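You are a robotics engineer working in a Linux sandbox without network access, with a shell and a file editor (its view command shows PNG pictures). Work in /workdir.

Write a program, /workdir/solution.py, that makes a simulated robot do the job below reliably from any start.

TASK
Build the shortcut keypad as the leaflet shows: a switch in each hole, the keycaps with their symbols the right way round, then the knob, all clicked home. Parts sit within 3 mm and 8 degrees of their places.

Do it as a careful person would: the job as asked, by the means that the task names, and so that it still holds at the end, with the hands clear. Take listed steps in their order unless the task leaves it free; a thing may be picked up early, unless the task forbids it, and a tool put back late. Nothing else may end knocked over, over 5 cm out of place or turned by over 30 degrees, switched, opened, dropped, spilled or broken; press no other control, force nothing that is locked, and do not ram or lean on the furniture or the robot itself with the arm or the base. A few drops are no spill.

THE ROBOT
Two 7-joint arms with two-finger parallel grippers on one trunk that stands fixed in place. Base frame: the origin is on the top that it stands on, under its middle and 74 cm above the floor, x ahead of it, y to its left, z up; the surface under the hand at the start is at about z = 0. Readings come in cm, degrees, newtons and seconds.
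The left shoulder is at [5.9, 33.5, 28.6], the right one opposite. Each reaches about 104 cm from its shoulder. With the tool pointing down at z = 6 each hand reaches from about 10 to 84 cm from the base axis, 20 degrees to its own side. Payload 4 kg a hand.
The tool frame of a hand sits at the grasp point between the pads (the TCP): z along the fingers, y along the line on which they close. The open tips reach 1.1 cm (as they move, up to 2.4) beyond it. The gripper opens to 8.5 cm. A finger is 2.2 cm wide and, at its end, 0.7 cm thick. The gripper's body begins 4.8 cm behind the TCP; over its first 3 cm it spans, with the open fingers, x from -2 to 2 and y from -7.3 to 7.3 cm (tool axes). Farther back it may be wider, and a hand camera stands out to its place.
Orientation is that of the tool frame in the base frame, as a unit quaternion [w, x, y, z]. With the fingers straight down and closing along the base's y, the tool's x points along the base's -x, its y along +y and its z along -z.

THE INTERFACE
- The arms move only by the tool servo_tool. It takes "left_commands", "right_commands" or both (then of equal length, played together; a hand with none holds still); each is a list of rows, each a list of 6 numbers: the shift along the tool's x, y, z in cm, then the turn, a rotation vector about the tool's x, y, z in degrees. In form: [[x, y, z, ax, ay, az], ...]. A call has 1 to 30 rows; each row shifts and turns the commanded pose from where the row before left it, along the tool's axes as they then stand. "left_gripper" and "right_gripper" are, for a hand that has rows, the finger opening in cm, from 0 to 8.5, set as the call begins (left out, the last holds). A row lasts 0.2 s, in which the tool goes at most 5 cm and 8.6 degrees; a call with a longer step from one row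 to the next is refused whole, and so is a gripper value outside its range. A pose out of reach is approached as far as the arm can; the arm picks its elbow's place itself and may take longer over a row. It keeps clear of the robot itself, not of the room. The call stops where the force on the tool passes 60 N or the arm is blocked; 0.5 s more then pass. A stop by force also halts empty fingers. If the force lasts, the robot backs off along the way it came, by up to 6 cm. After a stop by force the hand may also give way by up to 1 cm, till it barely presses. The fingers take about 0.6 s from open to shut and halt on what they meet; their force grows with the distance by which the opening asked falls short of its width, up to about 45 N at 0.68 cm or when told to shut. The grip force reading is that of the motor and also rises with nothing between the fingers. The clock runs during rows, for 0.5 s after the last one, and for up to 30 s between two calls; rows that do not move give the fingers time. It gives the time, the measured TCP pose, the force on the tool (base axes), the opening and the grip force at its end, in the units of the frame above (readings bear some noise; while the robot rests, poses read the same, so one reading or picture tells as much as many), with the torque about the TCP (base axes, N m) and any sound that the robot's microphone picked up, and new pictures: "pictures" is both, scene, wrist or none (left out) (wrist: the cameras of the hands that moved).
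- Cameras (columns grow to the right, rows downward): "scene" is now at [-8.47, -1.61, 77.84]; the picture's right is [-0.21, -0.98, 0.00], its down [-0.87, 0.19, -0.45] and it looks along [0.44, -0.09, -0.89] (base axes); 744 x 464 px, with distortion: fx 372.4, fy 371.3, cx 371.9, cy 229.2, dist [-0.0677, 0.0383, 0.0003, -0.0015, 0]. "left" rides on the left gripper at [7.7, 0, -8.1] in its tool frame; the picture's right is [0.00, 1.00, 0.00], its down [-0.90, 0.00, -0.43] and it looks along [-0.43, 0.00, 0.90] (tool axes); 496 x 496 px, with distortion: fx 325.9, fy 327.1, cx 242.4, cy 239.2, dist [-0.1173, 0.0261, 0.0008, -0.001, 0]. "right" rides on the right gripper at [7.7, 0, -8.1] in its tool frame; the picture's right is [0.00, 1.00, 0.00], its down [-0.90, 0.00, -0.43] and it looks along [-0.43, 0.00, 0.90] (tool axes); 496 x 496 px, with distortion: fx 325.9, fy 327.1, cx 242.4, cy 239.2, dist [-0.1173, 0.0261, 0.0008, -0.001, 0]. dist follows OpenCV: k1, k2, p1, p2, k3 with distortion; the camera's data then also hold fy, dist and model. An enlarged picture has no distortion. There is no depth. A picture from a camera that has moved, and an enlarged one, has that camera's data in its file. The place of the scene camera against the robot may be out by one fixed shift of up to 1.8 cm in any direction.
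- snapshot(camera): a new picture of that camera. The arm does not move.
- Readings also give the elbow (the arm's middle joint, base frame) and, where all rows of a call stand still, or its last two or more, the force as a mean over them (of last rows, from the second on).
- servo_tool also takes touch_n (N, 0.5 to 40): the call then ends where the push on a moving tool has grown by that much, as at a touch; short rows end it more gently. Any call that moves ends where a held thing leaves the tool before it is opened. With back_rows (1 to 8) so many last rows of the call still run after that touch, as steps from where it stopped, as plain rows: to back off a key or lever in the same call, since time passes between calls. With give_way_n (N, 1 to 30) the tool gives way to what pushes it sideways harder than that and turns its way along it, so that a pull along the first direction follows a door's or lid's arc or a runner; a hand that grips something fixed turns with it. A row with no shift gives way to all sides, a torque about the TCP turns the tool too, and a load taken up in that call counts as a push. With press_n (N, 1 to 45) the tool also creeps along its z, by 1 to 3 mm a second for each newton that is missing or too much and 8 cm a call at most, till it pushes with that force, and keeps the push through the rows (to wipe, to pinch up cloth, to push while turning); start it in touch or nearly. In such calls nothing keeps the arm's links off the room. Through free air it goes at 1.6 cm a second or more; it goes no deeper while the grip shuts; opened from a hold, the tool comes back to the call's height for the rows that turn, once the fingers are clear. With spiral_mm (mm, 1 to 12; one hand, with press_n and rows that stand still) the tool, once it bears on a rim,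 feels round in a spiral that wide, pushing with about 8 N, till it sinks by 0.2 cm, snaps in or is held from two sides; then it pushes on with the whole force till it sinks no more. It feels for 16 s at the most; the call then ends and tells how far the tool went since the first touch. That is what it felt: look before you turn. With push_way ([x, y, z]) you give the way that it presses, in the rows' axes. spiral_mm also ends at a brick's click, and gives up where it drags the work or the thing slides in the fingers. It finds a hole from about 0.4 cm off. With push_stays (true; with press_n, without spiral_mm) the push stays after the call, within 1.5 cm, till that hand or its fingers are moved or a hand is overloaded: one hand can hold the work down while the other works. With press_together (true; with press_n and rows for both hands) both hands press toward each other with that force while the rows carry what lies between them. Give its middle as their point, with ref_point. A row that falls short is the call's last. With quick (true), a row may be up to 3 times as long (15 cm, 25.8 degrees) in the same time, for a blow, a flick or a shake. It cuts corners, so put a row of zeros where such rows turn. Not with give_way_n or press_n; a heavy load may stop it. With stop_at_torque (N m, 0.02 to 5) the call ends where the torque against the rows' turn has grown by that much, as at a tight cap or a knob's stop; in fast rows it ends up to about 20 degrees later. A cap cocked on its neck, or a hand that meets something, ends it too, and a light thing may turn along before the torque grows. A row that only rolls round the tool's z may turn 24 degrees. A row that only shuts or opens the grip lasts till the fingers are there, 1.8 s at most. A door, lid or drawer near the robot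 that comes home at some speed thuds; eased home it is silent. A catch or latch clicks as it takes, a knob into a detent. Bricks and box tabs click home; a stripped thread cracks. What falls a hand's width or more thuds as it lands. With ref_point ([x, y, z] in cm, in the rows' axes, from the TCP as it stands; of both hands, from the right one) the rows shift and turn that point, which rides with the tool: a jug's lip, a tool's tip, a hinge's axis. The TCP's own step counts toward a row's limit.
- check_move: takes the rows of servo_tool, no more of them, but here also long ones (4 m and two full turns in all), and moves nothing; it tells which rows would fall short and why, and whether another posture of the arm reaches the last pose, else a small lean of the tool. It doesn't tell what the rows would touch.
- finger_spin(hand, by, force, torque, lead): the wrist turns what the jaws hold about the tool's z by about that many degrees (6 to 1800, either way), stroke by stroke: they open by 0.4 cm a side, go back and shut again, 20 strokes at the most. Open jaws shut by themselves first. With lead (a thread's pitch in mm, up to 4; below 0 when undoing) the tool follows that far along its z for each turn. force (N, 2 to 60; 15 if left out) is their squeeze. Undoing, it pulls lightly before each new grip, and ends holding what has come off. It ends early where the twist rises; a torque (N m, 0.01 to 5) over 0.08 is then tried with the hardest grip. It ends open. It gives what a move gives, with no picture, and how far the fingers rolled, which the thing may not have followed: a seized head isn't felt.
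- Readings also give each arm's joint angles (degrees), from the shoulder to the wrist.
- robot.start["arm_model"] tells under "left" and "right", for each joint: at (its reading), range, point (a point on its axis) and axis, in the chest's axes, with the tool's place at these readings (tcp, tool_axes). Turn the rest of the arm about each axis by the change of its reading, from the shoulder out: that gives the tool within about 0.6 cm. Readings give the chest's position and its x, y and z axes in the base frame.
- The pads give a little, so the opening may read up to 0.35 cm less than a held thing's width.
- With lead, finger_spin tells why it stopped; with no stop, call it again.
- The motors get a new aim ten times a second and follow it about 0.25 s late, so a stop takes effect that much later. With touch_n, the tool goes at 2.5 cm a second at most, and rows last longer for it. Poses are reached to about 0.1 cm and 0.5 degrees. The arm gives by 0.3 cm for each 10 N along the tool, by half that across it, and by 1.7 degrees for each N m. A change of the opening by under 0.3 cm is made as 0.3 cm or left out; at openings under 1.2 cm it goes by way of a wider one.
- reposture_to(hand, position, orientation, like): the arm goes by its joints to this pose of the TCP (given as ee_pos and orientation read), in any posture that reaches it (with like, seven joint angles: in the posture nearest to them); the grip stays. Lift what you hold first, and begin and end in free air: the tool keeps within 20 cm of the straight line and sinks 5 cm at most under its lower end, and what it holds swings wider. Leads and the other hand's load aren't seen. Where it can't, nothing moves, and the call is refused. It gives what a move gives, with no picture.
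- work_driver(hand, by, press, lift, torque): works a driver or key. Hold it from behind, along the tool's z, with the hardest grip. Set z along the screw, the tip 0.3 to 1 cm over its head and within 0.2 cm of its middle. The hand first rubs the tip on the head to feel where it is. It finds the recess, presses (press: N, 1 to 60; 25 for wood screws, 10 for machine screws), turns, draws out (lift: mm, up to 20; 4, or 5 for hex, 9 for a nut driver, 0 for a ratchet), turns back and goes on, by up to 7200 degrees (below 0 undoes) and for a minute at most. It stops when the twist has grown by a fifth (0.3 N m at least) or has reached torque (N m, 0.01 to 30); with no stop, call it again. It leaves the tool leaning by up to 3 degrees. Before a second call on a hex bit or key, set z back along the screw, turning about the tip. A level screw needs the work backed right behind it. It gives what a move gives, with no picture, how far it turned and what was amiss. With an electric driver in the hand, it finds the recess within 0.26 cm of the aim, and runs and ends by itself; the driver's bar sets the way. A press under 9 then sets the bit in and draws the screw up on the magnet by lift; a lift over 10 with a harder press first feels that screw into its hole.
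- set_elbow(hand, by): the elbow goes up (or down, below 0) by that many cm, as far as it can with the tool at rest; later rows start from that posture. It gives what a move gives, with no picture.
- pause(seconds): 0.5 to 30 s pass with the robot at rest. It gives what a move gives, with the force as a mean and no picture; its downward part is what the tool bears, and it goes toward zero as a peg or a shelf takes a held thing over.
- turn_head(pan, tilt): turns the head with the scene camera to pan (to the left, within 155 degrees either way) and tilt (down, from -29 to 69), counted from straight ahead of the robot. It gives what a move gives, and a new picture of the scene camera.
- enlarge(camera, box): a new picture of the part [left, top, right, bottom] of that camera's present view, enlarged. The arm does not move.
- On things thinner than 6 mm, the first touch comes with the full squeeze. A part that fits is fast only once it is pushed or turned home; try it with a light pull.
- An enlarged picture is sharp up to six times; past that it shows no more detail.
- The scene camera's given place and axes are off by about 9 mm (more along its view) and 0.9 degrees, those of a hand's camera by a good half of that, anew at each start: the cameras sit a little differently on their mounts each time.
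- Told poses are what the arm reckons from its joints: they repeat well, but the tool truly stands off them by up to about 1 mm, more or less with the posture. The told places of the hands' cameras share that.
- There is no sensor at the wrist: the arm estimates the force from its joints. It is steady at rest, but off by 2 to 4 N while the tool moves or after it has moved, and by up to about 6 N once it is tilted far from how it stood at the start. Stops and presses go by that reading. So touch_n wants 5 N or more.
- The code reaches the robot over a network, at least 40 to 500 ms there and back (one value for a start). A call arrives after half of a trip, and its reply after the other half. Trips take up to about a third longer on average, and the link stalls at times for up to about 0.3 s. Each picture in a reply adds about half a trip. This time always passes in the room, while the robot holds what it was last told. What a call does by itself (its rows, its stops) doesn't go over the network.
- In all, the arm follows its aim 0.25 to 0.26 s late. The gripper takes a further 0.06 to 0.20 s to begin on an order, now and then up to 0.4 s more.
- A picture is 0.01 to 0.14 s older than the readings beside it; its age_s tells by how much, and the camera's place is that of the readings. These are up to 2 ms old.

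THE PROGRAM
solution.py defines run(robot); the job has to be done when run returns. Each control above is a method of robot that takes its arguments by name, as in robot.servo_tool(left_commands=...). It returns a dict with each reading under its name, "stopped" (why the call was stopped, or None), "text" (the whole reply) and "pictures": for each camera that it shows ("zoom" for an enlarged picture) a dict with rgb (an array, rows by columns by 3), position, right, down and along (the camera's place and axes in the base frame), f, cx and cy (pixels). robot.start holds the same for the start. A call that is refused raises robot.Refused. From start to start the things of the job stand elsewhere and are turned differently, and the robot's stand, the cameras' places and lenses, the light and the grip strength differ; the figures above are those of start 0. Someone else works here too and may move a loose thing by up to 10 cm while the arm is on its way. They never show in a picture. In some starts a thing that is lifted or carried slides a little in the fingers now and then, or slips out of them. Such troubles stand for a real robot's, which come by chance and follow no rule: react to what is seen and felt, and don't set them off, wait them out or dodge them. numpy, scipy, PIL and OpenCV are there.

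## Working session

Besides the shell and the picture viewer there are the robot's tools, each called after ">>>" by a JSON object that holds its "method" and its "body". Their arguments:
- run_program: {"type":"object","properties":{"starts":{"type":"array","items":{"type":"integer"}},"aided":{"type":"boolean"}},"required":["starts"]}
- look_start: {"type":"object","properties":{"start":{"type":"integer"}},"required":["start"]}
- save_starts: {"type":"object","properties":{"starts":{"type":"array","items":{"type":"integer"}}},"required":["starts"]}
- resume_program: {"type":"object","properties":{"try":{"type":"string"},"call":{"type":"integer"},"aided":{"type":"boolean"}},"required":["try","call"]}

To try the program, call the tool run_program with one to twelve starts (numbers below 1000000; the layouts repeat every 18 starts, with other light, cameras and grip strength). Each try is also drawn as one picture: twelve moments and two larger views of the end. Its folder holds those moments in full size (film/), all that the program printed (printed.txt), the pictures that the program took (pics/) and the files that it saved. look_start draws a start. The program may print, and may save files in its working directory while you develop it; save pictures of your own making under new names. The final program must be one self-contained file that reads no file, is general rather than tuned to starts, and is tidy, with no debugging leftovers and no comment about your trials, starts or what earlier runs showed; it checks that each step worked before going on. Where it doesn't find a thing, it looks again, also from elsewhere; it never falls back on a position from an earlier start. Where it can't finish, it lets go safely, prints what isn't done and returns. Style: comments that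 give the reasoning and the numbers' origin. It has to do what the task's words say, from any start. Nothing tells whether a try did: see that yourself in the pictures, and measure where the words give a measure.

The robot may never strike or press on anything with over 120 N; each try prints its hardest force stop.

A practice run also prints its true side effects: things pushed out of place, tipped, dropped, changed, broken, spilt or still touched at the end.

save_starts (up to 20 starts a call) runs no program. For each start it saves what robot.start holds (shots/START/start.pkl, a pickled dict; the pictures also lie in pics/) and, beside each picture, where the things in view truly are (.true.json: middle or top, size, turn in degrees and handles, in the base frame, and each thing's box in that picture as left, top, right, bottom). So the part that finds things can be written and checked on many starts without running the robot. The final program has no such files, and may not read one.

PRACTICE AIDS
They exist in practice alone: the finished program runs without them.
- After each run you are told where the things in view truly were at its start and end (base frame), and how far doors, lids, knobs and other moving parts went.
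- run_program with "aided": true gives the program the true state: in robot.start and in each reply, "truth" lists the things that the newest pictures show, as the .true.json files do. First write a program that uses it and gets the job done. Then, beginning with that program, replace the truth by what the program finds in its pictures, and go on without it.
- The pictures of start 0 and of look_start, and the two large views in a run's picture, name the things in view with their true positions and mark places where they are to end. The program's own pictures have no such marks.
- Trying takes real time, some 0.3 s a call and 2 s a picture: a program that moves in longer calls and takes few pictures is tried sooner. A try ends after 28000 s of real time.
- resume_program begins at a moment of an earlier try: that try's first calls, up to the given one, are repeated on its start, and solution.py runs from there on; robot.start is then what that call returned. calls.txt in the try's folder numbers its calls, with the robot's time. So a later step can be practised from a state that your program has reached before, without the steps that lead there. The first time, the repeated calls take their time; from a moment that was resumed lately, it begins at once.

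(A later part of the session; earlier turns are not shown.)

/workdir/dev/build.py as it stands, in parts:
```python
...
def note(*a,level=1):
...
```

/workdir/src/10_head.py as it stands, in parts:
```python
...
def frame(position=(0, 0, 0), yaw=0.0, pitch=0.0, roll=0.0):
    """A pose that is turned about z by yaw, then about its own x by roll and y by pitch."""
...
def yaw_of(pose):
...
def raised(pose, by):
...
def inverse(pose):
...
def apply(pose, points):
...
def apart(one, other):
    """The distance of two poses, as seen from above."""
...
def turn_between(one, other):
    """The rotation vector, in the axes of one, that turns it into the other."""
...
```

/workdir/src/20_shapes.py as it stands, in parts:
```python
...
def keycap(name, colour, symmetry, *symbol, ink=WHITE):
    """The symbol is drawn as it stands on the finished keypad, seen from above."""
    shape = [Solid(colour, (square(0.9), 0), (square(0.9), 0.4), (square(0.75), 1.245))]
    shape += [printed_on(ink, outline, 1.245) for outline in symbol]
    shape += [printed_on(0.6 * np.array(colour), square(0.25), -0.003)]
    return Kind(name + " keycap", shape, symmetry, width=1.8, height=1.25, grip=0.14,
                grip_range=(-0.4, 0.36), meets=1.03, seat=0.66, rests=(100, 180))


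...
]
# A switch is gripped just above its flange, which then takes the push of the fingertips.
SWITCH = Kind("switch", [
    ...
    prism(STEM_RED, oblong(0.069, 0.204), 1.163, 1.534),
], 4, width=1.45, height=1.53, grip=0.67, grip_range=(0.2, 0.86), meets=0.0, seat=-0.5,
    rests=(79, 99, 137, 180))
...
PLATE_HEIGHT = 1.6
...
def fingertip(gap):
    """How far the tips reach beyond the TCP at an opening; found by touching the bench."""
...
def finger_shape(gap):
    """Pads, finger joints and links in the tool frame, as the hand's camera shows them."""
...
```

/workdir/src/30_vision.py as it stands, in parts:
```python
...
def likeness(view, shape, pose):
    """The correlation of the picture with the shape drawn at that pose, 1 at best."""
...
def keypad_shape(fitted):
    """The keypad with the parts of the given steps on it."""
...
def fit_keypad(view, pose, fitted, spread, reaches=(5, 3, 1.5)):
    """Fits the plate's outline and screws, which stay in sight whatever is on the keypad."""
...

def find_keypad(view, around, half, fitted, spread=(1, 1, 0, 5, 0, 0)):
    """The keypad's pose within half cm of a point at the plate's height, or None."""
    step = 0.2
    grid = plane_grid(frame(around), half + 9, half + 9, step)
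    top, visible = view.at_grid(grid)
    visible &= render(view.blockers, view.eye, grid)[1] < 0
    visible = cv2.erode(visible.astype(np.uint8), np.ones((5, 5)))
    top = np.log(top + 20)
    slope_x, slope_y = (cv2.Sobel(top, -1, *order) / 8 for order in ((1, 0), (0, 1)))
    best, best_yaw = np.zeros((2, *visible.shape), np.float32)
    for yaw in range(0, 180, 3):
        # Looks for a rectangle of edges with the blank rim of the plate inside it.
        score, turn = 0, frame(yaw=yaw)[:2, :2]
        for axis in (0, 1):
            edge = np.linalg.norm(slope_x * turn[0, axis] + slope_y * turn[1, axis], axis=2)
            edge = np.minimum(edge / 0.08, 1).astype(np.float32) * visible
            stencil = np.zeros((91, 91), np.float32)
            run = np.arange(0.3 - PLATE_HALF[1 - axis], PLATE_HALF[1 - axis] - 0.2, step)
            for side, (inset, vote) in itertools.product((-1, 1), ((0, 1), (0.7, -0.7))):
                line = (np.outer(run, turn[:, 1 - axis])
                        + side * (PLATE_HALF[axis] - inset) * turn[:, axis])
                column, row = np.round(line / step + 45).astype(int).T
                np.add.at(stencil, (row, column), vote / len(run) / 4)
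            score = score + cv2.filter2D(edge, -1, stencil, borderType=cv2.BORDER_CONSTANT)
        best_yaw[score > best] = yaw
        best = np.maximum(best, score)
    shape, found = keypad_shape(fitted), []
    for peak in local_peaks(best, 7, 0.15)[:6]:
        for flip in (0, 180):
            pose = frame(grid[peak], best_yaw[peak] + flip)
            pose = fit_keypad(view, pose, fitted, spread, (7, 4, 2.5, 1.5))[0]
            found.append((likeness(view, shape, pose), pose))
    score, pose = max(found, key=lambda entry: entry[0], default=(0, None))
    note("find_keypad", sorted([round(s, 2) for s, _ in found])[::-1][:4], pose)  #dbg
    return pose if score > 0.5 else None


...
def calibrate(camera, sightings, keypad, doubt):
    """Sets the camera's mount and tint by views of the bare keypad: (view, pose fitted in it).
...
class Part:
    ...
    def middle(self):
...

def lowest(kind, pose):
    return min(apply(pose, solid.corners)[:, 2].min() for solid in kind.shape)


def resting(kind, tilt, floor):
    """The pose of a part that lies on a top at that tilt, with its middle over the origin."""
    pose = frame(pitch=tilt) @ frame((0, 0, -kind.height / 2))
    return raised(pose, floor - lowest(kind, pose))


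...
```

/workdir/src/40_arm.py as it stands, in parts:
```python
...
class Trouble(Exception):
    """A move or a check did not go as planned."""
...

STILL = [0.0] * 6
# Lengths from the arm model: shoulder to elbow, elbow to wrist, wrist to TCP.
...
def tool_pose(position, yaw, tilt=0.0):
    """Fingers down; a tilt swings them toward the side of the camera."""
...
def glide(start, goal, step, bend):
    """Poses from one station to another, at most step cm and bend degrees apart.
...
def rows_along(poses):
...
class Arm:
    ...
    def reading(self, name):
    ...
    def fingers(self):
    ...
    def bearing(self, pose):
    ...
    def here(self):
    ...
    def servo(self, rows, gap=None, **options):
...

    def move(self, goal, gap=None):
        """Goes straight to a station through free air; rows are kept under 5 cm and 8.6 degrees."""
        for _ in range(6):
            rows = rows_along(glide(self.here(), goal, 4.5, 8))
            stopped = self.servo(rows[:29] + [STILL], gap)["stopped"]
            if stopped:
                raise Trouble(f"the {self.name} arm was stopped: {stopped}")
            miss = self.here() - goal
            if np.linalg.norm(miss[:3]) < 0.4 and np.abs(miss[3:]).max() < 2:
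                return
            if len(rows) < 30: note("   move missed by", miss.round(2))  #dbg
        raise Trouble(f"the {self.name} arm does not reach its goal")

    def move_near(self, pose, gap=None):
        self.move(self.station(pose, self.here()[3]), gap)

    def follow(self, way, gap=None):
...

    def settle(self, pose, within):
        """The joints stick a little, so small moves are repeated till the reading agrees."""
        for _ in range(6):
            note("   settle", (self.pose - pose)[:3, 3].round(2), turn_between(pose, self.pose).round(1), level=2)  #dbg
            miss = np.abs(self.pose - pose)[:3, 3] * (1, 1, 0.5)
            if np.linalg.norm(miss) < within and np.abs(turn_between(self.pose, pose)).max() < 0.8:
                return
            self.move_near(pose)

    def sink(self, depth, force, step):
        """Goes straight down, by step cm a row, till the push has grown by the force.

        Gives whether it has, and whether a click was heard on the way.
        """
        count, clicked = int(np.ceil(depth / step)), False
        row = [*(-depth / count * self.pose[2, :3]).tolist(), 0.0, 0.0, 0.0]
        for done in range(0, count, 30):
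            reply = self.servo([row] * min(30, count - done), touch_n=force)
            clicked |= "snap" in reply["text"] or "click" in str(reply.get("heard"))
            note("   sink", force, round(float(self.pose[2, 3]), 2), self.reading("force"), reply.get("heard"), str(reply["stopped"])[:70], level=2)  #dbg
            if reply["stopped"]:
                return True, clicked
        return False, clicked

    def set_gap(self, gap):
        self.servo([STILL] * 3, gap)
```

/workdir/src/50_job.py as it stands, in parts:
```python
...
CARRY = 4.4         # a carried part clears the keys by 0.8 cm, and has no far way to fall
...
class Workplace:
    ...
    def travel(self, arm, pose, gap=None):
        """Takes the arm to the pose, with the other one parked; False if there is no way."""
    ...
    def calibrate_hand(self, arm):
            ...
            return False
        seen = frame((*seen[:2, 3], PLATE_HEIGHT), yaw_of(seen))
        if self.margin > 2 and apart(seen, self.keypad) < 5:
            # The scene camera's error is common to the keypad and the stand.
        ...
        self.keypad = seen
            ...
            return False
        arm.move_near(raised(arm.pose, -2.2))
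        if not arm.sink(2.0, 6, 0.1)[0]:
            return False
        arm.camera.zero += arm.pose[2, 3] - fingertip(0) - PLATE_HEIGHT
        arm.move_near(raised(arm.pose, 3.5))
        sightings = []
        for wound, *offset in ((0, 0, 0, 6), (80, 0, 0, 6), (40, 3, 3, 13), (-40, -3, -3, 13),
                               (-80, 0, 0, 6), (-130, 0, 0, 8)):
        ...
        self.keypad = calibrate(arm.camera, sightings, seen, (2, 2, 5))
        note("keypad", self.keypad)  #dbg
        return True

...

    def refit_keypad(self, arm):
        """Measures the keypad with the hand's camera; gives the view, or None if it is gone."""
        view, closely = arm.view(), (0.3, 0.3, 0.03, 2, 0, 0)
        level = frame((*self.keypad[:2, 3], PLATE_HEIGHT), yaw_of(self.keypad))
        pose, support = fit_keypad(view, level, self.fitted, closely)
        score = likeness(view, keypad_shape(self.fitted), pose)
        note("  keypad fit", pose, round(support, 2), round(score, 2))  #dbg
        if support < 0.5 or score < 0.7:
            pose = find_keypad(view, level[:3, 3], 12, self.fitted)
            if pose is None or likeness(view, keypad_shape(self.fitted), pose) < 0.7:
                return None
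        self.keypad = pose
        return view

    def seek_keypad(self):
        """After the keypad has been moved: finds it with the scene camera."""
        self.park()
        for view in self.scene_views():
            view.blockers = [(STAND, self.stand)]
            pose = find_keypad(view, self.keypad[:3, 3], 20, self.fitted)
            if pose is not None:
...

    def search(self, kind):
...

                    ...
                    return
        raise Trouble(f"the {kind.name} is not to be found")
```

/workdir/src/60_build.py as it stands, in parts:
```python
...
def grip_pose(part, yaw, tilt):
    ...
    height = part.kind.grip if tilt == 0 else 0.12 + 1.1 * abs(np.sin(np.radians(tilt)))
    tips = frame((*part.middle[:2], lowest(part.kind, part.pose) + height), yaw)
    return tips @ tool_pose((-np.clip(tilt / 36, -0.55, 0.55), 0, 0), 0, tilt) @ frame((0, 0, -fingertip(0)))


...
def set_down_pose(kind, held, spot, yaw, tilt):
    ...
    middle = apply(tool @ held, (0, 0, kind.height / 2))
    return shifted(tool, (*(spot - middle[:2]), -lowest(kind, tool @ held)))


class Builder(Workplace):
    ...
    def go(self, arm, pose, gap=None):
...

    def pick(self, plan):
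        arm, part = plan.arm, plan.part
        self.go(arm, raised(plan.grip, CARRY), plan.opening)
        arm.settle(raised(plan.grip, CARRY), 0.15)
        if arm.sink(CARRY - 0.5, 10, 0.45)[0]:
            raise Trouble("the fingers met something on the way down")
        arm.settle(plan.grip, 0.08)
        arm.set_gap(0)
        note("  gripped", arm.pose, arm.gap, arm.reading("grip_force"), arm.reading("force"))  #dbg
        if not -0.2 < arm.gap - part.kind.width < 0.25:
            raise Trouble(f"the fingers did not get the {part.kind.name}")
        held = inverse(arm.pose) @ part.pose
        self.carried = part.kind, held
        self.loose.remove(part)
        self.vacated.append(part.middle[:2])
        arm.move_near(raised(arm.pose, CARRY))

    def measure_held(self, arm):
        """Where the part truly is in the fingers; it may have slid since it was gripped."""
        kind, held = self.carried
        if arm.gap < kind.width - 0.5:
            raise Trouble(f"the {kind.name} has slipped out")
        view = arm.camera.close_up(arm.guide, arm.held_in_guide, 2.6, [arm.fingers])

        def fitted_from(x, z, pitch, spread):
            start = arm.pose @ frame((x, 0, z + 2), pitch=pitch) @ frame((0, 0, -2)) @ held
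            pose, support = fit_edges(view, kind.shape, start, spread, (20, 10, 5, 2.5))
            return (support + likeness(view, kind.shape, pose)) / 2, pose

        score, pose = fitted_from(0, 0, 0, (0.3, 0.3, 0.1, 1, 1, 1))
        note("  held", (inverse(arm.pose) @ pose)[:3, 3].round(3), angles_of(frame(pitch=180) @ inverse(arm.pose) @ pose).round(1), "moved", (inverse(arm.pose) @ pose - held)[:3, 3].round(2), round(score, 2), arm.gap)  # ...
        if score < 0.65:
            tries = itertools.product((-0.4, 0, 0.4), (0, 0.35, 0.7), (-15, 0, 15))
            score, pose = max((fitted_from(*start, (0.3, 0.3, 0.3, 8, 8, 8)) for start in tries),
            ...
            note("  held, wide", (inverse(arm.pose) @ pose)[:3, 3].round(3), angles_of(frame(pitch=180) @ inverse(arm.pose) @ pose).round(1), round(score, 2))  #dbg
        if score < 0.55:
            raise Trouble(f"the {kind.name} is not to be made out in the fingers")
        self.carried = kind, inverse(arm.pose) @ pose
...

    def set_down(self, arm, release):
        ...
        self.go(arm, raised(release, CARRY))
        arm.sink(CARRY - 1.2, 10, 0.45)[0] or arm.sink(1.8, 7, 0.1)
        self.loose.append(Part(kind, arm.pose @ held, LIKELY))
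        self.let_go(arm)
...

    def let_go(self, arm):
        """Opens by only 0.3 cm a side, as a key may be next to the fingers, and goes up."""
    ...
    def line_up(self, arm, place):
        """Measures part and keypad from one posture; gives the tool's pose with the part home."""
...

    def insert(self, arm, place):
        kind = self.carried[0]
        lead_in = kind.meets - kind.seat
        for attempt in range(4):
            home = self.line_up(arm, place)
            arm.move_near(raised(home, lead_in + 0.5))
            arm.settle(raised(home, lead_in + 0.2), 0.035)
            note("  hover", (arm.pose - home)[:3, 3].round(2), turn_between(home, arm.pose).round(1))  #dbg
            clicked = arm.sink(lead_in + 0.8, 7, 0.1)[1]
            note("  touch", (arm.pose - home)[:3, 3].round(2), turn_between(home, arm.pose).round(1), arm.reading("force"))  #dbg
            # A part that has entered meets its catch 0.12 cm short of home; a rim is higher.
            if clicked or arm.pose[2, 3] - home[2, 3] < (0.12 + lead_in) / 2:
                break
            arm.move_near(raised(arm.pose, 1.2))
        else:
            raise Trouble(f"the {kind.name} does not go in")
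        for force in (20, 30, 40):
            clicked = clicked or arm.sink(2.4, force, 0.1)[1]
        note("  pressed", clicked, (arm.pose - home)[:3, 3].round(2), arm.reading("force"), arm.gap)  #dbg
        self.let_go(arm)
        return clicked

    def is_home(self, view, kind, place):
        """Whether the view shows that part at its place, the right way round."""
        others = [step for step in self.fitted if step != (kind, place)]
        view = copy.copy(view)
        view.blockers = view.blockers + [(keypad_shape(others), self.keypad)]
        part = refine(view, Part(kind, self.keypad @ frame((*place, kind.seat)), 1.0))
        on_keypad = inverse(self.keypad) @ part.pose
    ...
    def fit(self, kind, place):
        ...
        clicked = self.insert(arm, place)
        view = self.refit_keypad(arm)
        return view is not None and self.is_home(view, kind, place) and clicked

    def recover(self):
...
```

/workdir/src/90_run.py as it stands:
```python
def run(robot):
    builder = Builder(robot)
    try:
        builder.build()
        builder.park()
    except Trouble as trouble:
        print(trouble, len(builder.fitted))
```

```bash
cd /workdir && python - <<'EOF'
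def sub(p,old,new,n=1):
    s=open(p).read(); assert s.count(old)>=1,(p,old); open(p,'w').write(s.replace(old,new) if n==0 else s.replace(old,new,n))
def between(p,a,b,new):
    s=open(p).read(); i=s.index(a); j=s.index(b,i) if b else len(s); open(p,'w').write(s[:i]+new+s[j:])
open('dev/ed.py','w').write('''def sub(p,old,new,n=1):
    s=open(p).read(); assert s.count(old)>=1,(p,old); open(p,'w').write(s.replace(old,new) if n==0 else s.replace(old,new,n))
def between(p,a,b,new):
    s=open(p).read(); i=s.index(a); j=s.index(b,i) if b else len(s); open(p,'w').write(s[:i]+new+s[j:])
''')
S='src/20_shapes.py'
sub(S,"height=1.25, grip=0.14,","height=1.25, grip=0.08,")
sub(S,"# A switch is gripped just above its flange, which then takes the push of the fingertips.",
      "# The pads' flat faces begin 0.12 cm above the fingertips. A switch is gripped between its\n# flange and its sloping top, from which a hard grip would squeeze it out.")
sub(S,"grip=0.67, grip_range=(0.2, 0.86)","grip=0.58, grip_range=(0.2, 0.86)")

A='src/40_arm.py'
between(A,"    def move(self, goal, gap=None):","    def move_near",'''    def move(self, goal, gap=None):
        """Goes straight to a station through free air; rows are kept under 5 cm and 8.6 degrees."""
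        for _ in range(6):
            rows = rows_along(glide(self.here(), goal, 4.5, 8))
            stopped = self.servo(rows[:29] + [STILL], gap)["stopped"]
            if stopped:
                raise Trouble(f"the {self.name} arm was stopped: {stopped}")
            miss = self.here() - goal
            if np.linalg.norm(miss[:3]) < 0.4 and np.abs(miss[3:]).max() < 2:
                return
            if len(rows) < 30: note("   move missed by", miss.round(2), self.reading("force"))  #dbg
            if np.linalg.norm(self.reading("force")) > 15:
                break
        raise Trouble(f"the {self.name} arm does not reach its goal")

''')
between(A,"    def settle(",None,'''    def settle(self, pose, within):
        """Mends a small error sideways. The joints stick and then overshoot by about 0.05 cm,
        so each move takes only a little over half of it."""
        for _ in range(5):
            miss = (self.pose - pose)[:2, 3]
            note("   settle", (self.pose - pose)[:3, 3].round(2), turn_between(pose, self.pose).round(1), level=2)  #dbg
            if np.linalg.norm(miss) < within:
                return
            self.shift((*(-0.55 * miss), 0))

    def shift(self, by):
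        self.servo([[*(np.asarray(by) @ self.pose[:3, :3]).tolist(), 0.0, 0.0, 0.0], STILL])

    def sink(self, force, briskly=0.0, slowly=0.0):
        """Goes straight down, so many cm briskly and then slowly, till the push has grown by the
        force. A stop takes 0.25 s, which adds 20 N at 0.45 cm a row and 4 N at 0.1 cm.

        Gives whether something has stopped it, and whether a click was heard on the way.
        """
        rows, clicked = [], False
        for depth, step in ((briskly, 0.45), (slowly, 0.1)):
            count = int(np.ceil(depth / step))
            rows += [[*(-depth / count * self.pose[2, :3]).tolist(), 0.0, 0.0, 0.0]
                     for _ in range(count)]
        for done in range(0, len(rows), 30):
            reply = self.servo(rows[done:done + 30], touch_n=force)
            clicked |= "snap" in reply["text"] or "click" in str(reply.get("heard"))
            note("   sink", force, round(float(self.pose[2, 3]), 2), self.reading("force"), reply.get("heard"), str(reply["stopped"])[:70], level=2)  #dbg
            if reply["stopped"]:
                return True, clicked
        return False, clicked

    def set_gap(self, gap):
        if self.servo([STILL] * 3, gap)["stopped"]:
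            raise Trouble(f"the {self.name} fingers were stopped")


''')

J='src/50_job.py'
sub(J,'''        arm.move_near(raised(arm.pose, -2.2))
        if not arm.sink(2.0, 6, 0.1)[0]:
            return False
''','''        if not arm.sink(6, briskly=2.2, slowly=2.0)[0] or abs(arm.pose[2, 3] - fingertip(0) - PLATE_HEIGHT) > 0.5:
            arm.move_near(raised(arm.pose, 3.5))
            return False
''')
between(J,"        for wound, *offset in ((0, 0, 0, 6)","        note(\"keypad\"",'''        # The last joint's angle, and where the plate is in the tool frame: near and far, left and
        # right, and on the camera's side of the fingers. The last two are spares.
        for wound, *place in ((0, 2, 0, 6), (80, 2, 0, 6), (40, 4, 5, 15), (-40, 1, -5, 15),
                              (-80, 2, 0, 6), (-130, 2, 0, 9), (130, 2, 0, 9)):
            yaw = arm.bearing(tool_pose(seen[:3, 3], 0)) + 180 + wound
            lookout = tool_pose(seen[:3, 3], yaw) @ inverse(frame(place))
            if len(sightings) < 5 and self.travel(arm, lookout, 0.0):
                view = arm.view()
                pose = find_keypad(view, seen[:3, 3], 2, [], loosely)
                if pose is not None and apart(pose, seen) < 2.5:
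                    sightings.append((view, pose))
        if len(sightings) < 3:
            return False
        self.keypad, support = calibrate(arm.camera, sightings, seen, (2, 2, 5))
''')
sub(J,'''        note("keypad", self.keypad)  #dbg
        return True''','''        note("keypad", self.keypad)  #dbg
        return support > 0.7''')
between(J,"    def refit_keypad","    def seek_keypad",'''    def refit_keypad(self, arm):
        """Measures the keypad with the hand's camera; gives the view, or None if it is gone."""
        view, closely = arm.view(), (0.3, 0.3, 0.1, 2, 0, 0)
        level = frame((*self.keypad[:2, 3], PLATE_HEIGHT), yaw_of(self.keypad))
        pose, support = fit_keypad(view, level, self.fitted, closely)
        note("  keypad fit", pose, round(support, 2), round(likeness(view, keypad_shape(self.fitted), pose), 2))  #dbg
        if support < 0.7:
            pose = find_keypad(view, level[:3, 3], 12, self.fitted, yaw=yaw_of(level))
            if pose is None:
                return None
            pose, support = fit_keypad(view, pose, self.fitted, closely)
            note("  keypad found", pose, round(support, 2))  #dbg
        if support < 0.7:
            return None
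        self.keypad = pose
        return view

''')
sub(J,"pose = find_keypad(view, self.keypad[:3, 3], 20, self.fitted)","pose = find_keypad(view, self.keypad[:3, 3], 20, self.fitted, yaw=yaw_of(self.keypad))")
sub(J,'''        raise Trouble(f"the {kind.name} is not to be found")''','''        raise Stuck(f"the {kind.name} is not to be found")''')
sub(A,'''STILL = [0.0] * 6''','''class Stuck(Exception):
    """The job cannot go on."""


STILL = [0.0] * 6''')

V='src/30_vision.py'
sub(V,'''spread=(1, 1, 0, 5, 0, 0)):
    """The keypad's pose within half cm of a point at the plate's height, or None."""''','''spread=(1, 1, 0, 5, 0, 0), yaw=None):
    """The keypad's pose within half cm of a point at the plate's height, or None.

    If a yaw is given, the keypad has turned less than a quarter turn from it.
    """''')
sub(V,'''    for yaw in range(0, 180, 3):
        # Looks for a rectangle of edges with the blank rim of the plate inside it.
        score, turn = 0, frame(yaw=yaw)[:2, :2]''','''    for angle in np.arange(-90, 90, 3) + (yaw or 0):
        # Looks for a rectangle of edges with the blank rim of the plate inside it.
        score, turn = 0, frame(yaw=angle)[:2, :2]''')
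sub(V,"best_yaw[score > best] = yaw","best_yaw[score > best] = angle")
sub(V,"        for flip in (0, 180):","        for flip in (0, 180) if yaw is None else (0,):")

B='src/60_build.py'
between(B,"    def pick(self, plan):","    def measure_held",'''    def pick(self, plan):
        """Feels the bench beside the part, to grip at the right height to 0.05 cm."""
        arm, part = plan.arm, plan.part
        self.go(arm, raised(plan.grip, CARRY), plan.opening)
        arm.settle(plan.grip, 0.15)
        clearance = lowest(finger_shape(plan.opening), plan.grip)
        bench = plan.grip[2, 3] - clearance
        touched = arm.sink(7, briskly=arm.pose[2, 3] - bench - 0.6, slowly=1.2)[0]
        note("  bench", touched, round(float(arm.pose[2, 3] - bench), 2))  #dbg
        if arm.pose[2, 3] - bench > 0.3:
            raise Trouble("the fingers met something on the way down")
        bench = arm.pose[2, 3]
        arm.shift((0, 0, clearance))
        if abs(bench + clearance - arm.pose[2, 3]) > 0.06:
            arm.shift((0, 0, 0.55 * (bench + clearance - arm.pose[2, 3])))
        self.squeeze(arm, part.kind)
        note("  gripped", round(float(arm.pose[2, 3] - bench), 2), arm.pose, arm.gap, arm.reading("grip_force"), arm.reading("force"))  #dbg
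        if not -0.12 < arm.gap - part.kind.width < 0.25:
            raise Trouble(f"the fingers did not get the {part.kind.name}")
        held = inverse(raised(arm.pose, plan.grip[2, 3] - clearance - bench)) @ part.pose
        self.carried = part.kind, held
        self.loose.remove(part)
        self.vacated.append(part.middle[:2])
        arm.move_near(raised(arm.pose, CARRY))

    @staticmethod
    def squeeze(arm, kind):
        """About 25 N: the fingers slow down before they meet the part, and cannot shoot it away."""
        arm.set_gap(kind.width - 0.33)

''')
sub(B,"        if arm.gap < kind.width - 0.5:\n","        if arm.gap < kind.width - 0.22:\n")
sub(B,"        arm.sink(CARRY - 1.2, 10, 0.45)[0] or arm.sink(1.8, 7, 0.1)\n","        arm.sink(7, briskly=CARRY - 1.0, slowly=1.6)\n")
between(B,"    def insert(self, arm, place):","    def is_home",'''    def insert(self, arm, place):
        kind = self.carried[0]
        lead_in = kind.meets - kind.seat
        for attempt in range(4):
            home = self.line_up(arm, place)
            arm.move_near(raised(home, arm.pose[2, 3] - home[2, 3]))
            if arm.sink(10, briskly=arm.pose[2, 3] - home[2, 3] - lead_in - 0.25)[0]:
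                raise Trouble(f"something is in the way of the {kind.name}")
            arm.settle(home, 0.04)
            note("  hover", (inverse(home) @ arm.pose)[:3, 3].round(2), turn_between(home, arm.pose).round(1))  #dbg
            clicked = arm.sink(7, slowly=lead_in + 0.8)[1]
            note("  touch", (inverse(home) @ arm.pose)[:3, 3].round(2), turn_between(home, arm.pose).round(1), arm.reading("force"))  #dbg
            # A part that has entered meets its catch 0.12 cm short of home; a rim is higher.
            if not clicked and arm.pose[2, 3] - home[2, 3] > (0.12 + lead_in) / 2:
                clicked = arm.sink(12, slowly=1.0)[1]
                note("  touch 2", (inverse(home) @ arm.pose)[:3, 3].round(2), clicked)  #dbg
            if clicked or arm.pose[2, 3] - home[2, 3] < (0.12 + lead_in) / 2:
                break
            arm.move_near(raised(arm.pose, 1.2))
        else:
            raise Trouble(f"the {kind.name} does not go in")
        for force in (20, 30, 40):
            clicked = clicked or arm.sink(force, slowly=2.4)[1]
        note("  pressed", clicked, (inverse(home) @ arm.pose)[:3, 3].round(2), arm.reading("force"), arm.gap)  #dbg
        self.let_go(arm)
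        return clicked

''')
sub(B,'''        view = self.refit_keypad(arm)
        return view is not None and self.is_home(view, kind, place) and clicked''','''        view = self.refit_keypad(arm)
        seen = view is not None and self.is_home(view, kind, place)
        return seen or clicked''')
sub(B,"        if score < 0.65:\n","        if score < 0.55:\n")
sub(B,"        if score < 0.55:\n            raise","        if score < 0.5:\n            raise")
sub(B,"-lowest(kind, tool @ held)","-lowest(kind.shape, tool @ held)")
sub(B,"lowest(part.kind, part.pose)","lowest(part.kind.shape, part.pose)")
sub(V,'''def lowest(kind, pose):
    return min(apply(pose, solid.corners)[:, 2].min() for solid in kind.shape)''','''def lowest(shape, pose):
    return min(apply(pose, solid.corners)[:, 2].min() for solid in shape)''')
sub(V,"lowest(kind, pose))","lowest(kind.shape, pose))")
sub('src/90_run.py',"except Trouble as","except (Trouble, Stuck) as")
EOF
grep -n "lowest(" src/*.py | wc -l; python dev/build.py
```

```text
5
```

>>> {"method": "run_program", "body": {"starts": [0,1,2,3]}}

```text
start 0: the program ran to its end; ended at 920 s after 661 calls; force stops 0; side effects: gpu nut0 tipped; gpu nut0 was pushed out of place; picture: runs/014_start0/film.png
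truly, at the start (base frame, cm): shortcut keypad middle [23.8, 0.8, 1.5], turned 93.0 degrees; key mechanism middle [24.6, 13.2, 0.8], turned -131.0 degrees; key mechanism middle [41.3, 22.2, 0.8], turned -110.0 degrees; key mechanism middle [36.6, 8.7, 0.8], turned -99.0 degrees; key mechanism middle [30.4, 18.4, 0.8], turned 95.0 degrees; key mechanism middle [7.3, 14.6, 0.8], turned 55.0 degrees; key mechanism middle [24.6, 22.3, 0.8], turned 50.0 degrees; key mechanism middle [11.2, 15.0, 0.8], turned -124.0 degrees; key mechanism middle [39.6, 14.4, 0.8], turned -4.0 degrees; key mechanism middle [27.9, 35.8, 0.8], turned -140.0 degrees; red keycap middle [36.6, -21.2, 0.6], turned -140.0 degrees; green keycap middle [23.4, -24.2, 0.6], turned 91.0 degrees; yellow keycap middle [33.1, -10.2, 0.6], turned 1.0 degrees; black keycap middle [32.5, -0.5, 0.6], turned -78.0 degrees; blue keycap middle [37.0, 0.6, 0.6], turned -71.0 degrees; white keycap middle [48.2, -19.1, 0.6], turned 148.0 degrees
truly, at the end (base frame, cm): shortcut keypad middle [23.5, 1.3, 1.5], turned 94.0 degrees; key mechanism middle [21.5, 5.9, 1.9], turned -86.0 degrees; key mechanism middle [21.6, 3.5, 1.9], turned -86.0 degrees; key mechanism middle [21.8, 1.1, 1.9], turned 94.0 degrees; key mechanism middle [25.2, 1.4, 1.9], turned 94.0 degrees; key mechanism middle [25.0, 3.8, 1.9], turned -175.0 degrees; red keycap middle [22.1, -3.6, 2.9], turned -176.0 degrees; green keycap middle [22.0, -1.2, 2.9], turned 94.0 degrees; yellow keycap middle [21.8, 1.2, 3.0], turned -86.0 degrees; black keycap middle [21.6, 3.5, 2.9], turned -86.0 degrees; blue keycap middle [21.5, 5.9, 2.9], turned 94.0 degrees; white keycap middle [25.5, -3.4, 2.9], turned 94.0 degrees; orange keycap middle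 [25.4, -1.0, 2.9], turned 4.0 degrees; purple keycap middle [25.2, 1.4, 2.9], turned -176.0 degrees; teal keycap middle [25.0, 3.8, 3.0], turned 94.0 degrees; volume knob middle [24.8, 6.7, 2.9], turned -106.0 degrees
the knob could not be fitted 18

start 1: the program ran to its end; ended at 689 s after 472 calls; force stops 0; side effects: none; picture: runs/014_start1/film.png
truly, at the start (base frame, cm): shortcut keypad middle [43.5, -5.2, 1.5], turned -3.0 degrees; key mechanism middle [43.6, 5.7, 0.8], turned 117.0 degrees; key mechanism middle [44.2, -23.0, 0.8], turned -117.0 degrees; key mechanism middle [38.3, -12.7, 0.8], turned -179.0 degrees; key mechanism middle [53.3, -12.6, 0.8], turned -47.0 degrees; key mechanism middle [17.1, -10.0, 0.8], turned 138.0 degrees; key mechanism middle [26.7, 0.4, 0.8], turned 43.0 degrees; key mechanism middle [15.5, 9.8, 0.8], turned -69.0 degrees; key mechanism middle [14.4, -15.2, 0.8], turned 44.0 degrees; key mechanism middle [38.3, 4.7, 0.8], turned 43.0 degrees; red keycap middle [67.0, -15.2, 0.6], turned -22.0 degrees; green keycap middle [76.7, -6.7, 0.6], turned 82.0 degrees; yellow keycap middle [67.7, 1.9, 0.6], turned -67.0 degrees; black keycap middle [53.8, -7.8, 0.6], turned 65.0 degrees; blue keycap middle [54.6, -2.9, 0.6], turned 77.0 degrees; white keycap middle [72.9, 12.8, 0.6], turned -94.0 degrees
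truly, at the end (base frame, cm): shortcut keypad middle [43.5, -5.3, 1.5], turned -2.0 degrees; key mechanism middle [41.1, -3.5, 1.9], turned 88.0 degrees; key mechanism middle [43.5, -3.6, 1.9], turned -92.0 degrees; key mechanism middle [45.9, -3.7, 1.9], turned -2.0 degrees; key mechanism middle [43.4, -7.0, 1.9], turned 178.0 degrees; key mechanism middle [38.6, -6.8, 1.9], turned 88.0 degrees; key mechanism middle [48.3, -3.8, 1.9], turned -92.0 degrees; key mechanism middle [45.8, -7.1, 1.9], turned 88.0 degrees; key mechanism middle [41.0, -6.9, 1.9], turned 88.0 degrees; red keycap middle [38.7, -3.4, 2.9], turned -3.0 degrees; green keycap middle [76.7, -6.7, 0.6], turned 82.0 degrees; yellow keycap middle [67.7, 1.9, 0.6], turned -67.0 degrees; black keycap middle [53.8, -7.8, 0.6], turned 65.0 degrees; blue keycap middle [54.6, -2.9, 0.6], turned 77.0 degrees; white keycap middle [72.9, 12.8, 0.6], turned -94.0 degrees; orange keycap middle [64.4, -2.3, 0.6], turned 56.0 degrees
the green keycap could not be fitted 10

start 2: the program ran to its end; ended at 1179 s after 806 calls; force stops 0; side effects: none; picture: runs/014_start2/film.png
truly, at the start (base frame, cm): shortcut keypad middle [50.1, -8.1, 1.5], turned 6.0 degrees; key mechanism middle [32.8, -7.4, 0.8], turned 4.0 degrees; key mechanism middle [39.1, -13.8, 0.8], turned 157.0 degrees; key mechanism middle [20.8, -16.3, 0.8], turned -81.0 degrees; key mechanism middle [47.4, 3.9, 0.8], turned 176.0 degrees; key mechanism middle [42.9, 7.3, 0.8], turned -92.0 degrees; key mechanism middle [28.3, -10.8, 0.8], turned -165.0 degrees; key mechanism middle [54.7, 0.8, 0.8], turned -40.0 degrees; key mechanism middle [29.5, -0.7, 0.8], turned -142.0 degrees; key mechanism middle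 [27.9, -5.3, 0.8], turned 87.0 degrees; red keycap middle [63.3, 3.0, 0.6], turned -59.0 degrees; green keycap middle [76.6, -16.4, 0.6], turned 167.0 degrees; yellow keycap middle [68.5, -0.9, 0.6], turned -17.0 degrees; black keycap middle [50.3, -29.0, 0.6], turned 151.0 degrees; blue keycap middle [61.6, -18.5, 0.6], turned -51.0 degrees; white keycap middle [75.3, -9.1, 0.6], turned -64.0 degrees
truly, at the end (base frame, cm): shortcut keypad middle [49.4, -8.1, 1.5], turned 6.0 degrees; key mechanism middle [44.5, -6.9, 1.9], turned 7.0 degrees; key mechanism middle [52.0, -9.5, 1.9], turned -84.0 degrees; key mechanism middle [46.9, -6.6, 1.9], turned -174.0 degrees; key mechanism middle [49.6, -9.7, 1.9], turned -84.0 degrees; key mechanism middle [44.8, -10.3, 1.9], turned -83.0 degrees; key mechanism middle [47.2, -10.0, 1.9], turned -174.0 degrees; key mechanism middle [49.3, -6.4, 1.9], turned 96.0 degrees; red keycap middle [44.5, -6.9, 2.9], turned -83.0 degrees; green keycap middle [46.9, -6.6, 2.9], turned 6.0 degrees; yellow keycap middle [49.3, -6.4, 2.9], turned 6.0 degrees; black keycap middle [51.6, -6.1, 2.9], turned -174.0 degrees; blue keycap middle [54.0, -5.8, 2.9], turned 6.0 degrees; white keycap middle [44.8, -10.3, 2.9], turned 7.0 degrees; orange keycap middle [47.2, -10.0, 2.9], turned -174.0 degrees; purple keycap middle [49.6, -9.8, 3.0], turned -174.0 degrees
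the knob is not to be found 18

start 3: the program ran to its end; ended at 973 s after 723 calls; force stops 0; side effects: none; picture: runs/014_start3/film.png
truly, at the start (base frame, cm): shortcut keypad middle [41.6, -10.8, 1.5], turned 66.0 degrees; key mechanism middle [48.0, 4.9, 0.8], turned -74.0 degrees; key mechanism middle [28.7, 1.6, 0.8], turned -98.0 degrees; key mechanism middle [43.8, 10.3, 0.8], turned -39.0 degrees; key mechanism middle [56.0, -18.2, 0.8], turned 124.0 degrees; key mechanism middle [21.6, -2.3, 0.8], turned -76.0 degrees; key mechanism middle [33.7, 14.3, 0.8], turned -149.0 degrees; key mechanism middle [62.1, 12.1, 0.8], turned 11.0 degrees; key mechanism middle [24.9, 10.6, 0.8], turned -53.0 degrees; key mechanism middle [30.9, -21.6, 0.8], turned 83.0 degrees; red keycap middle [63.4, -13.0, 0.6], turned -42.0 degrees; green keycap middle [62.7, -19.5, 0.6], turned 85.0 degrees; yellow keycap middle [54.8, -7.3, 0.6], turned 11.0 degrees; black keycap middle [61.5, -3.6, 0.6], turned 8.0 degrees; blue keycap middle [52.2, -12.7, 0.6], turned 158.0 degrees; white keycap middle [78.7, 1.6, 0.6], turned 68.0 degrees
truly, at the end (base frame, cm): shortcut keypad middle [41.3, -10.8, 1.5], turned 65.0 degrees; key mechanism middle [39.8, -10.1, 1.9], turned -25.0 degrees; key mechanism middle [38.8, -12.3, 1.9], turned -115.0 degrees; key mechanism middle [42.9, -11.6, 1.9], turned -25.0 degrees; key mechanism middle [43.9, -9.4, 1.9], turned 156.0 degrees; key mechanism middle [40.8, -8.0, 1.9], turned -25.0 degrees; key mechanism middle [41.9, -13.7, 1.9], turned 155.0 degrees; key mechanism middle [40.9, -15.9, 1.9], turned -25.0 degrees; key mechanism middle [37.8, -14.5, 1.9], turned -25.0 degrees; key mechanism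 middle [41.8, -5.8, 1.9], turned 65.0 degrees; red keycap middle [37.8, -14.5, 2.9], turned -25.0 degrees; green keycap middle [38.8, -12.3, 3.0], turned 65.0 degrees; yellow keycap middle [39.8, -10.1, 2.9], turned 65.0 degrees; black keycap middle [40.8, -8.0, 2.9], turned -25.0 degrees; blue keycap middle [41.8, -5.8, 2.9], turned 65.0 degrees; white keycap middle [31.1, -21.3, 0.6], turned 65.0 degrees
the white keycap could not be fitted 14
```

```bash
cd /workdir; for s in 0 1 2 3; do echo "#### $s"; grep -E "=== step|TROUBLE|calibrate|aside|STOP|CRASH|END|wide|touch 2" runs/014_start$s/log.txt | awk '/=== step/{h=$0; next} {if(h){print h; h=""} print}' | cut -c1-190 | head -48; done
```

```text
#### 0
   57  calibrate left 5 [ 0.42  -0.25  -0.648  0.176 -0.062 -0.206 -0.551  0.177 -0.192] rms px 0.31 [1.01 1.01 0.98] 0.04 0.97
   89  calibrate right 5 [ 0.201  0.269 -0.185 -0.066  0.421  0.153 -0.272 -0.269  0.253] rms px 0.28 [0.92 1.04 1.05] 0.06 0.98
   95  calibrate scene 1 [-0.385 -0.051  1.515  0.494  0.746 -0.512 -0.     0.     0.009] rms px 0.19 [1.   1.01 0.99] 0.0 0.9
  304  === step 6 switch
  325    touch 2 [ 0.01  0.02 -0.36] False
  372  === step 8 switch
  372  plan right switch (27.80 35.79 0.00 | 40.0 -0.0 0.0) grip (27.69 35.69 2.64 | -140.0 -168.0 0.0) to (36.42 8.78 2.64 | -177.3 -168.0 0.0) aside 80
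  375  plan right switch (27.75 35.75 0.00 | 40.7 0.0 0.0) grip (27.64 35.65 2.64 | -139.3 -168.0 0.0) to (36.42 8.78 2.64 | -177.3 -168.0 0.0) aside 78
  574  === step 13 blue keycap
  595    held, wide [0.258 0.034 2.367] [179.9  -1.2   0.1] 0.84
  615  === step 14 white keycap
  620  TROUBLE Trouble('the white keycap does not lie as expected')
  641    held, wide [-0.087  0.008  2.382] [-0.2  0.2 -0.1] 0.51
  777  === step 18 knob
  801    touch 2 [-0.01  0.05 -0.31] False
  870  plan right knob (32.65 -43.26 1.68 | -1.0 -177.6 2.2) grip (33.57 -43.25 2.55 | 179.0 140.0 0.0) to (32.73 -44.95 1.98 | -86.2 -130.0 0.0) aside 306
  880  TROUBLE Trouble('the knob does not lie as expected')
  899  plan right knob (32.17 -42.97 1.73 | -0.0 178.7 0.0) grip (33.14 -42.97 2.63 | 180.0 140.0 0.0) to (32.30 -44.72 1.97 | -86.2 -130.0 0.0) aside 307
  908  TROUBLE Trouble('the knob does not lie as expected')
  926  plan right knob (32.17 -42.97 1.73 | 0.6 178.7 0.1) grip (33.14 -42.96 2.63 | -179.4 140.0 0.0) to (32.30 -44.72 1.97 | -86.2 -130.0 0.0) aside 306
  937  plan right knob (32.16 -42.98 1.80 | 0.5 177.6 0.5) grip (33.15 -42.97 2.68 | -179.5 140.0 0.0) to (32.08 -41.25 1.99 | 93.8 -130.0 0.0) aside 248
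  953  TROUBLE Trouble('the right arm does not reach its goal')
  976  plan right knob (32.25 -37.69 1.81 | 0.3 178.4 -0.8) grip (33.23 -37.70 2.71 | -179.7 140.0 0.0) to (32.39 -39.44 1.98 | -86.2 -130.0 0.0) aside 278
  986  TROUBLE Trouble('the knob does not lie as expected')
 1004  plan right knob (32.17 -37.78 1.73 | -0.1 178.7 0.2) grip (33.14 -37.78 2.63 | 179.9 140.0 0.0) to (32.30 -39.52 1.97 | -86.2 -130.0 0.0) aside 279
 1013  TROUBLE Trouble('the knob does not lie as expected')
 1031  plan right knob (32.16 -37.79 1.74 | 0.3 178.6 0.1) grip (33.14 -37.78 2.64 | -179.7 140.0 0.0) to (32.30 -39.53 1.97 | -86.2 -130.0 0.0) aside 279
 1039  TROUBLE Trouble('the knob does not lie as expected')
 1056  plan right knob (32.17 -37.78 1.74 | 0.0 178.7 -0.3) grip (33.15 -37.79 2.64 | -180.0 140.0 0.0) to (32.31 -39.53 1.97 | -86.2 -130.0 0.0) aside 279
 1064  TROUBLE Trouble('the knob does not lie as expected')
 1076  END cpu 154.202833661
#### 1
   57  calibrate left 5 [-0.44  -0.066  0.623  0.3    0.17  -0.079  0.06   0.392 -0.283] rms px 0.19 [1.01 1.   0.99] 0.05 0.98
   88  calibrate right 5 [ 0.281 -0.242  0.79   0.055 -0.053 -0.186 -0.006 -0.343 -0.046] rms px 0.21 [1.03 0.99 0.98] 0.03 1.0
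   93  calibrate scene 1 [-0.119  0.694 -0.024  0.363 -0.779 -1.14   0.    -0.     0.   ] rms px 0.24 [1.01 1.   0.99] 0.0 0.96
  229  === step 4 switch
  256    touch 2 [-0.03 -0.01 -0.05] False
  409  === step 10 green keycap
  410  plan right green keycap (76.75 -6.73 0.00 | 82.3 -0.0 0.0) grip (76.69 -7.13 2.70 | -97.7 -156.0 0.0) to (43.34 5.68 2.71 | 177.8 -156.0 0.0) aside 225
  418  TROUBLE Trouble('the green keycap does not lie as expected')
  465  plan right green keycap (76.75 -6.73 0.00 | 82.2 -0.0 0.0) grip (76.69 -7.13 2.70 | -97.8 -156.0 0.0) to (43.34 5.68 2.71 | 177.8 -156.0 0.0) aside 224
  474  TROUBLE Trouble('the green keycap does not lie as expected')
  523  plan right green keycap (76.75 -6.73 0.00 | 82.3 -0.0 0.0) grip (76.70 -7.13 2.70 | -97.7 -156.0 0.0) to (43.34 5.68 2.71 | 177.8 -156.0 0.0) aside 225
  532  TROUBLE Trouble('the green keycap does not lie as expected')
  583  plan right green keycap (76.75 -6.73 0.00 | 82.1 -0.0 0.0) grip (76.69 -7.13 2.70 | -97.9 -156.0 0.0) to (43.34 5.68 2.71 | 177.8 -156.0 0.0) aside 224
  592  TROUBLE Trouble('the green keycap does not lie as expected')
  644  plan right green keycap (76.75 -6.73 0.00 | 82.2 -0.0 0.0) grip (76.69 -7.13 2.70 | -97.8 -156.0 0.0) to (43.34 5.68 2.71 | 177.8 -156.0 0.0) aside 224
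  652  TROUBLE Trouble('the green keycap does not lie as expected')
  702  plan right green keycap (76.75 -6.73 0.00 | 82.3 -0.0 0.0) grip (76.69 -7.13 2.70 | -97.7 -156.0 0.0) to (43.34 5.68 2.71 | 177.8 -156.0 0.0) aside 225
  710  TROUBLE Trouble('the green keycap does not lie as expected')
  759  plan right green keycap (76.75 -6.73 0.00 | 82.2 -0.0 0.0) grip (76.69 -7.13 2.70 | -97.8 -156.0 0.0) to (43.34 5.68 2.71 | 177.8 -156.0 0.0) aside 224
  768  TROUBLE Trouble('the green keycap does not lie as expected')
  820  plan right green keycap (76.75 -6.73 0.00 | 82.2 -0.0 0.0) grip (76.69 -7.13 2.70 | -97.8 -156.0 0.0) to (43.34 5.68 2.71 | 177.8 -156.0 0.0) aside 224
  828  TROUBLE Trouble('the green keycap does not lie as expected')
  836  END cpu 237.816498643
#### 2
   58  calibrate left 5 [-0.153  0.067 -0.238  0.522 -0.346  0.202  0.275  0.083 -0.615] rms px 0.43 [1.05 1.02 0.94] -0.04 0.97
   96  calibrate right 5 [ 0.092  0.368  0.246 -0.465  0.604  0.357 -0.156 -0.418  0.684] rms px 0.19 [1.09 1.01 0.91] 0.06 1.0
  102  calibrate scene 1 [ 0.386  1.869  1.647 -0.207 -0.137  1.362  0.     0.    -0.006] rms px 0.19 [1.11 1.   0.89] 0.0 0.96
  105  === step 0 switch
  147    touch 2 [-0.02 -0.01 -0.36] False
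  164  === step 1 switch
  188    touch 2 [ 0.01 -0.01 -0.28] False
  196  === step 2 switch
  212    held, wide [-0.172 -0.072  3.038] [179.8  -1.1   0.5] 0.59
  225    touch 2 [-0.02  0.01 -0.38] False
  276  === step 4 switch
  300    touch 2 [-0.04  0.   -0.39] False
  359  === step 6 switch
  387    touch 2 [ 0.03 -0.06 -0.33] False
  407  === step 7 switch
  429    touch 2 [ 0.06 -0.03 -0.37] False
  450  === step 8 switch
  471    held, wide [0.249 0.106 2.291] [179.9   3.7   0. ] 0.43
  471  TROUBLE Trouble('the switch is not to be made out in the fingers')
  496    held, wide [-0.075  0.225  3.067] [-174.6    1.1   -7.4] 0.36
  496  TROUBLE Trouble('the switch is not to be made out in the fingers')
  522    held, wide [-0.137  0.11   3.027] [-178.8    1.2   -3.4] 0.42
  522  TROUBLE Trouble('the switch is not to be made out in the fingers')
  548    held, wide [0.3   0.145 2.383] [-179.5    3.7   -2.4] 0.42
  548  TROUBLE Trouble('the switch is not to be made out in the fingers')
  623  === step 10 green keycap
  629  plan right green keycap (76.68 -16.19 0.00 | 166.0 -0.0 0.0) grip (76.53 -16.16 2.64 | 166.0 -168.0 0.0) to (54.86 0.29 2.64 | 95.2 -168.0 0.0) aside 141
  635  plan right green keycap (76.73 -16.30 0.00 | 167.0 -0.0 -0.0) grip (76.58 -16.27 2.64 | 167.0 -168.0 0.0) to (54.86 0.29 2.64 | 95.2 -168.0 0.0) aside 141
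  813  === step 14 white keycap
  814  plan right white keycap (75.42 -9.02 0.01 | 118.0 -0.0 -0.0) grip (75.28 -9.09 2.65 | -152.0 -168.0 0.0) to (54.95 0.32 2.64 | -83.1 -168.0 0.0) aside 97
  818  plan right white keycap (75.41 -9.06 0.01 | 117.2 0.0 -0.0) grip (75.28 -9.13 2.64 | -152.8 -168.0 0.0) to (54.95 0.32 2.64 | -83.1 -168.0 0.0) aside 97
  857    held, wide [ 0.093 -0.085  2.34 ] [-179.5   -0.4    0.3] 0.53
 1018  === step 18 knob
 1256  END cpu 104.004800153
#### 3
   57  calibrate left 5 [ 0.142  0.127  0.184  0.408 -0.249  0.076  0.023  0.208 -0.492] rms px 0.19 [1.06 0.98 0.95] 0.07 1.0
   90  calibrate right 5 [-0.053  0.566  0.67   0.411 -0.351 -0.146 -0.63   0.679 -0.473] rms px 0.32 [1.04 1.   0.96] 0.02 0.98
   96  calibrate scene 1 [ 0.338  0.56   0.479  0.496  0.173 -1.232  0.    -0.     0.002] rms px 0.19 [1.06 0.99 0.95] 0.0 0.97
   99  === step 0 switch
  127  TROUBLE Trouble('the fingers did not get the switch')
  264  === step 4 switch
  282    held, wide [ 0.064 -0.054  2.959] [-92.9  -5.2   0.8] 0.38
  282  TROUBLE Trouble('the switch is not to be made out in the fingers')
  321  === step 5 switch
  336    held, wide [-0.057 -0.053  2.938] [-90.2  -0.1   0.3] 0.58
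  413  === step 8 switch
  495    held, wide [ 0.166 -0.127  3.028] [180.   -0.2  -0.3] 0.46
  495  TROUBLE Trouble('the switch is not to be made out in the fingers')
  521    held, wide [-0.129 -0.129  3.078] [179.8   0.5  -0.3] 0.49
  521  TROUBLE Trouble('the switch is not to be made out in the fingers')
  547    held, wide [-0.149 -0.129  3.114] [177.    0.1   4.3] 0.31
  547  TROUBLE Trouble('the switch is not to be made out in the fingers')
  576    held, wide [-0.135 -0.131  3.044] [176.6   0.9   4.9] 0.31
  576  TROUBLE Trouble('the switch is not to be made out in the fingers')
  608    held, wide [ 0.017 -0.102  2.923] [179.7  -1.1   0.6] 0.56
  771  === step 13 blue keycap
  803    touch 2 [ 0.09 -0.05 -0.14] True
  806  === step 14 white keycap
  807  plan right white keycap (78.28 1.66 0.00 | 66.6 0.0 -0.0) grip (77.52 1.99 2.66 | 156.6 -144.0 0.0) to (51.28 -12.26 2.66 | 155.3 -144.0 0.0) aside 207
  812  plan right white keycap (78.49 1.69 0.00 | 62.2 -0.0 -0.0) grip (78.10 0.96 2.66 | -117.8 -144.0 0.0) to (55.01 -18.46 2.66 | -114.7 -144.0 0.0) aside 146
  853    held, wide [ 0.039 -0.139  2.356] [179.9  -0.6   0.2] 0.45
  853  TROUBLE Trouble('the white keycap is not to be made out in the fingers')
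  882    held, wide [-0.023 -0.168  2.348] [179.8  -0.3   0.5] 0.43
  882  TROUBLE Trouble('the white keycap is not to be made out in the fingers')
  910    held, wide [-0.024 -0.171  2.357] [179.8   0.1   0.4] 0.44
  910  TROUBLE Trouble('the white keycap is not to be made out in the fingers')
  938    held, wide [-0.01  -0.171  2.402] [179.8  -0.9  -0.2] 0.46
  938  TROUBLE Trouble('the white keycap is not to be made out in the fingers')
  966    held, wide [-0.039 -0.156  2.352] [179.9  -0.1  -0.1] 0.4
  966  TROUBLE Trouble('the white keycap is not to be made out in the fingers')
  993    held, wide [-0.071 -0.127  2.366] [180.    0.    0.4] 0.43
  993  TROUBLE Trouble('the white keycap is not to be made out in the fingers')
 1021    held, wide [-0.045 -0.163  2.35 ] [180.    0.    0.4] 0.44
 1021  TROUBLE Trouble('the white keycap is not to be made out in the fingers')
 1034  END cpu 86.867800241
```

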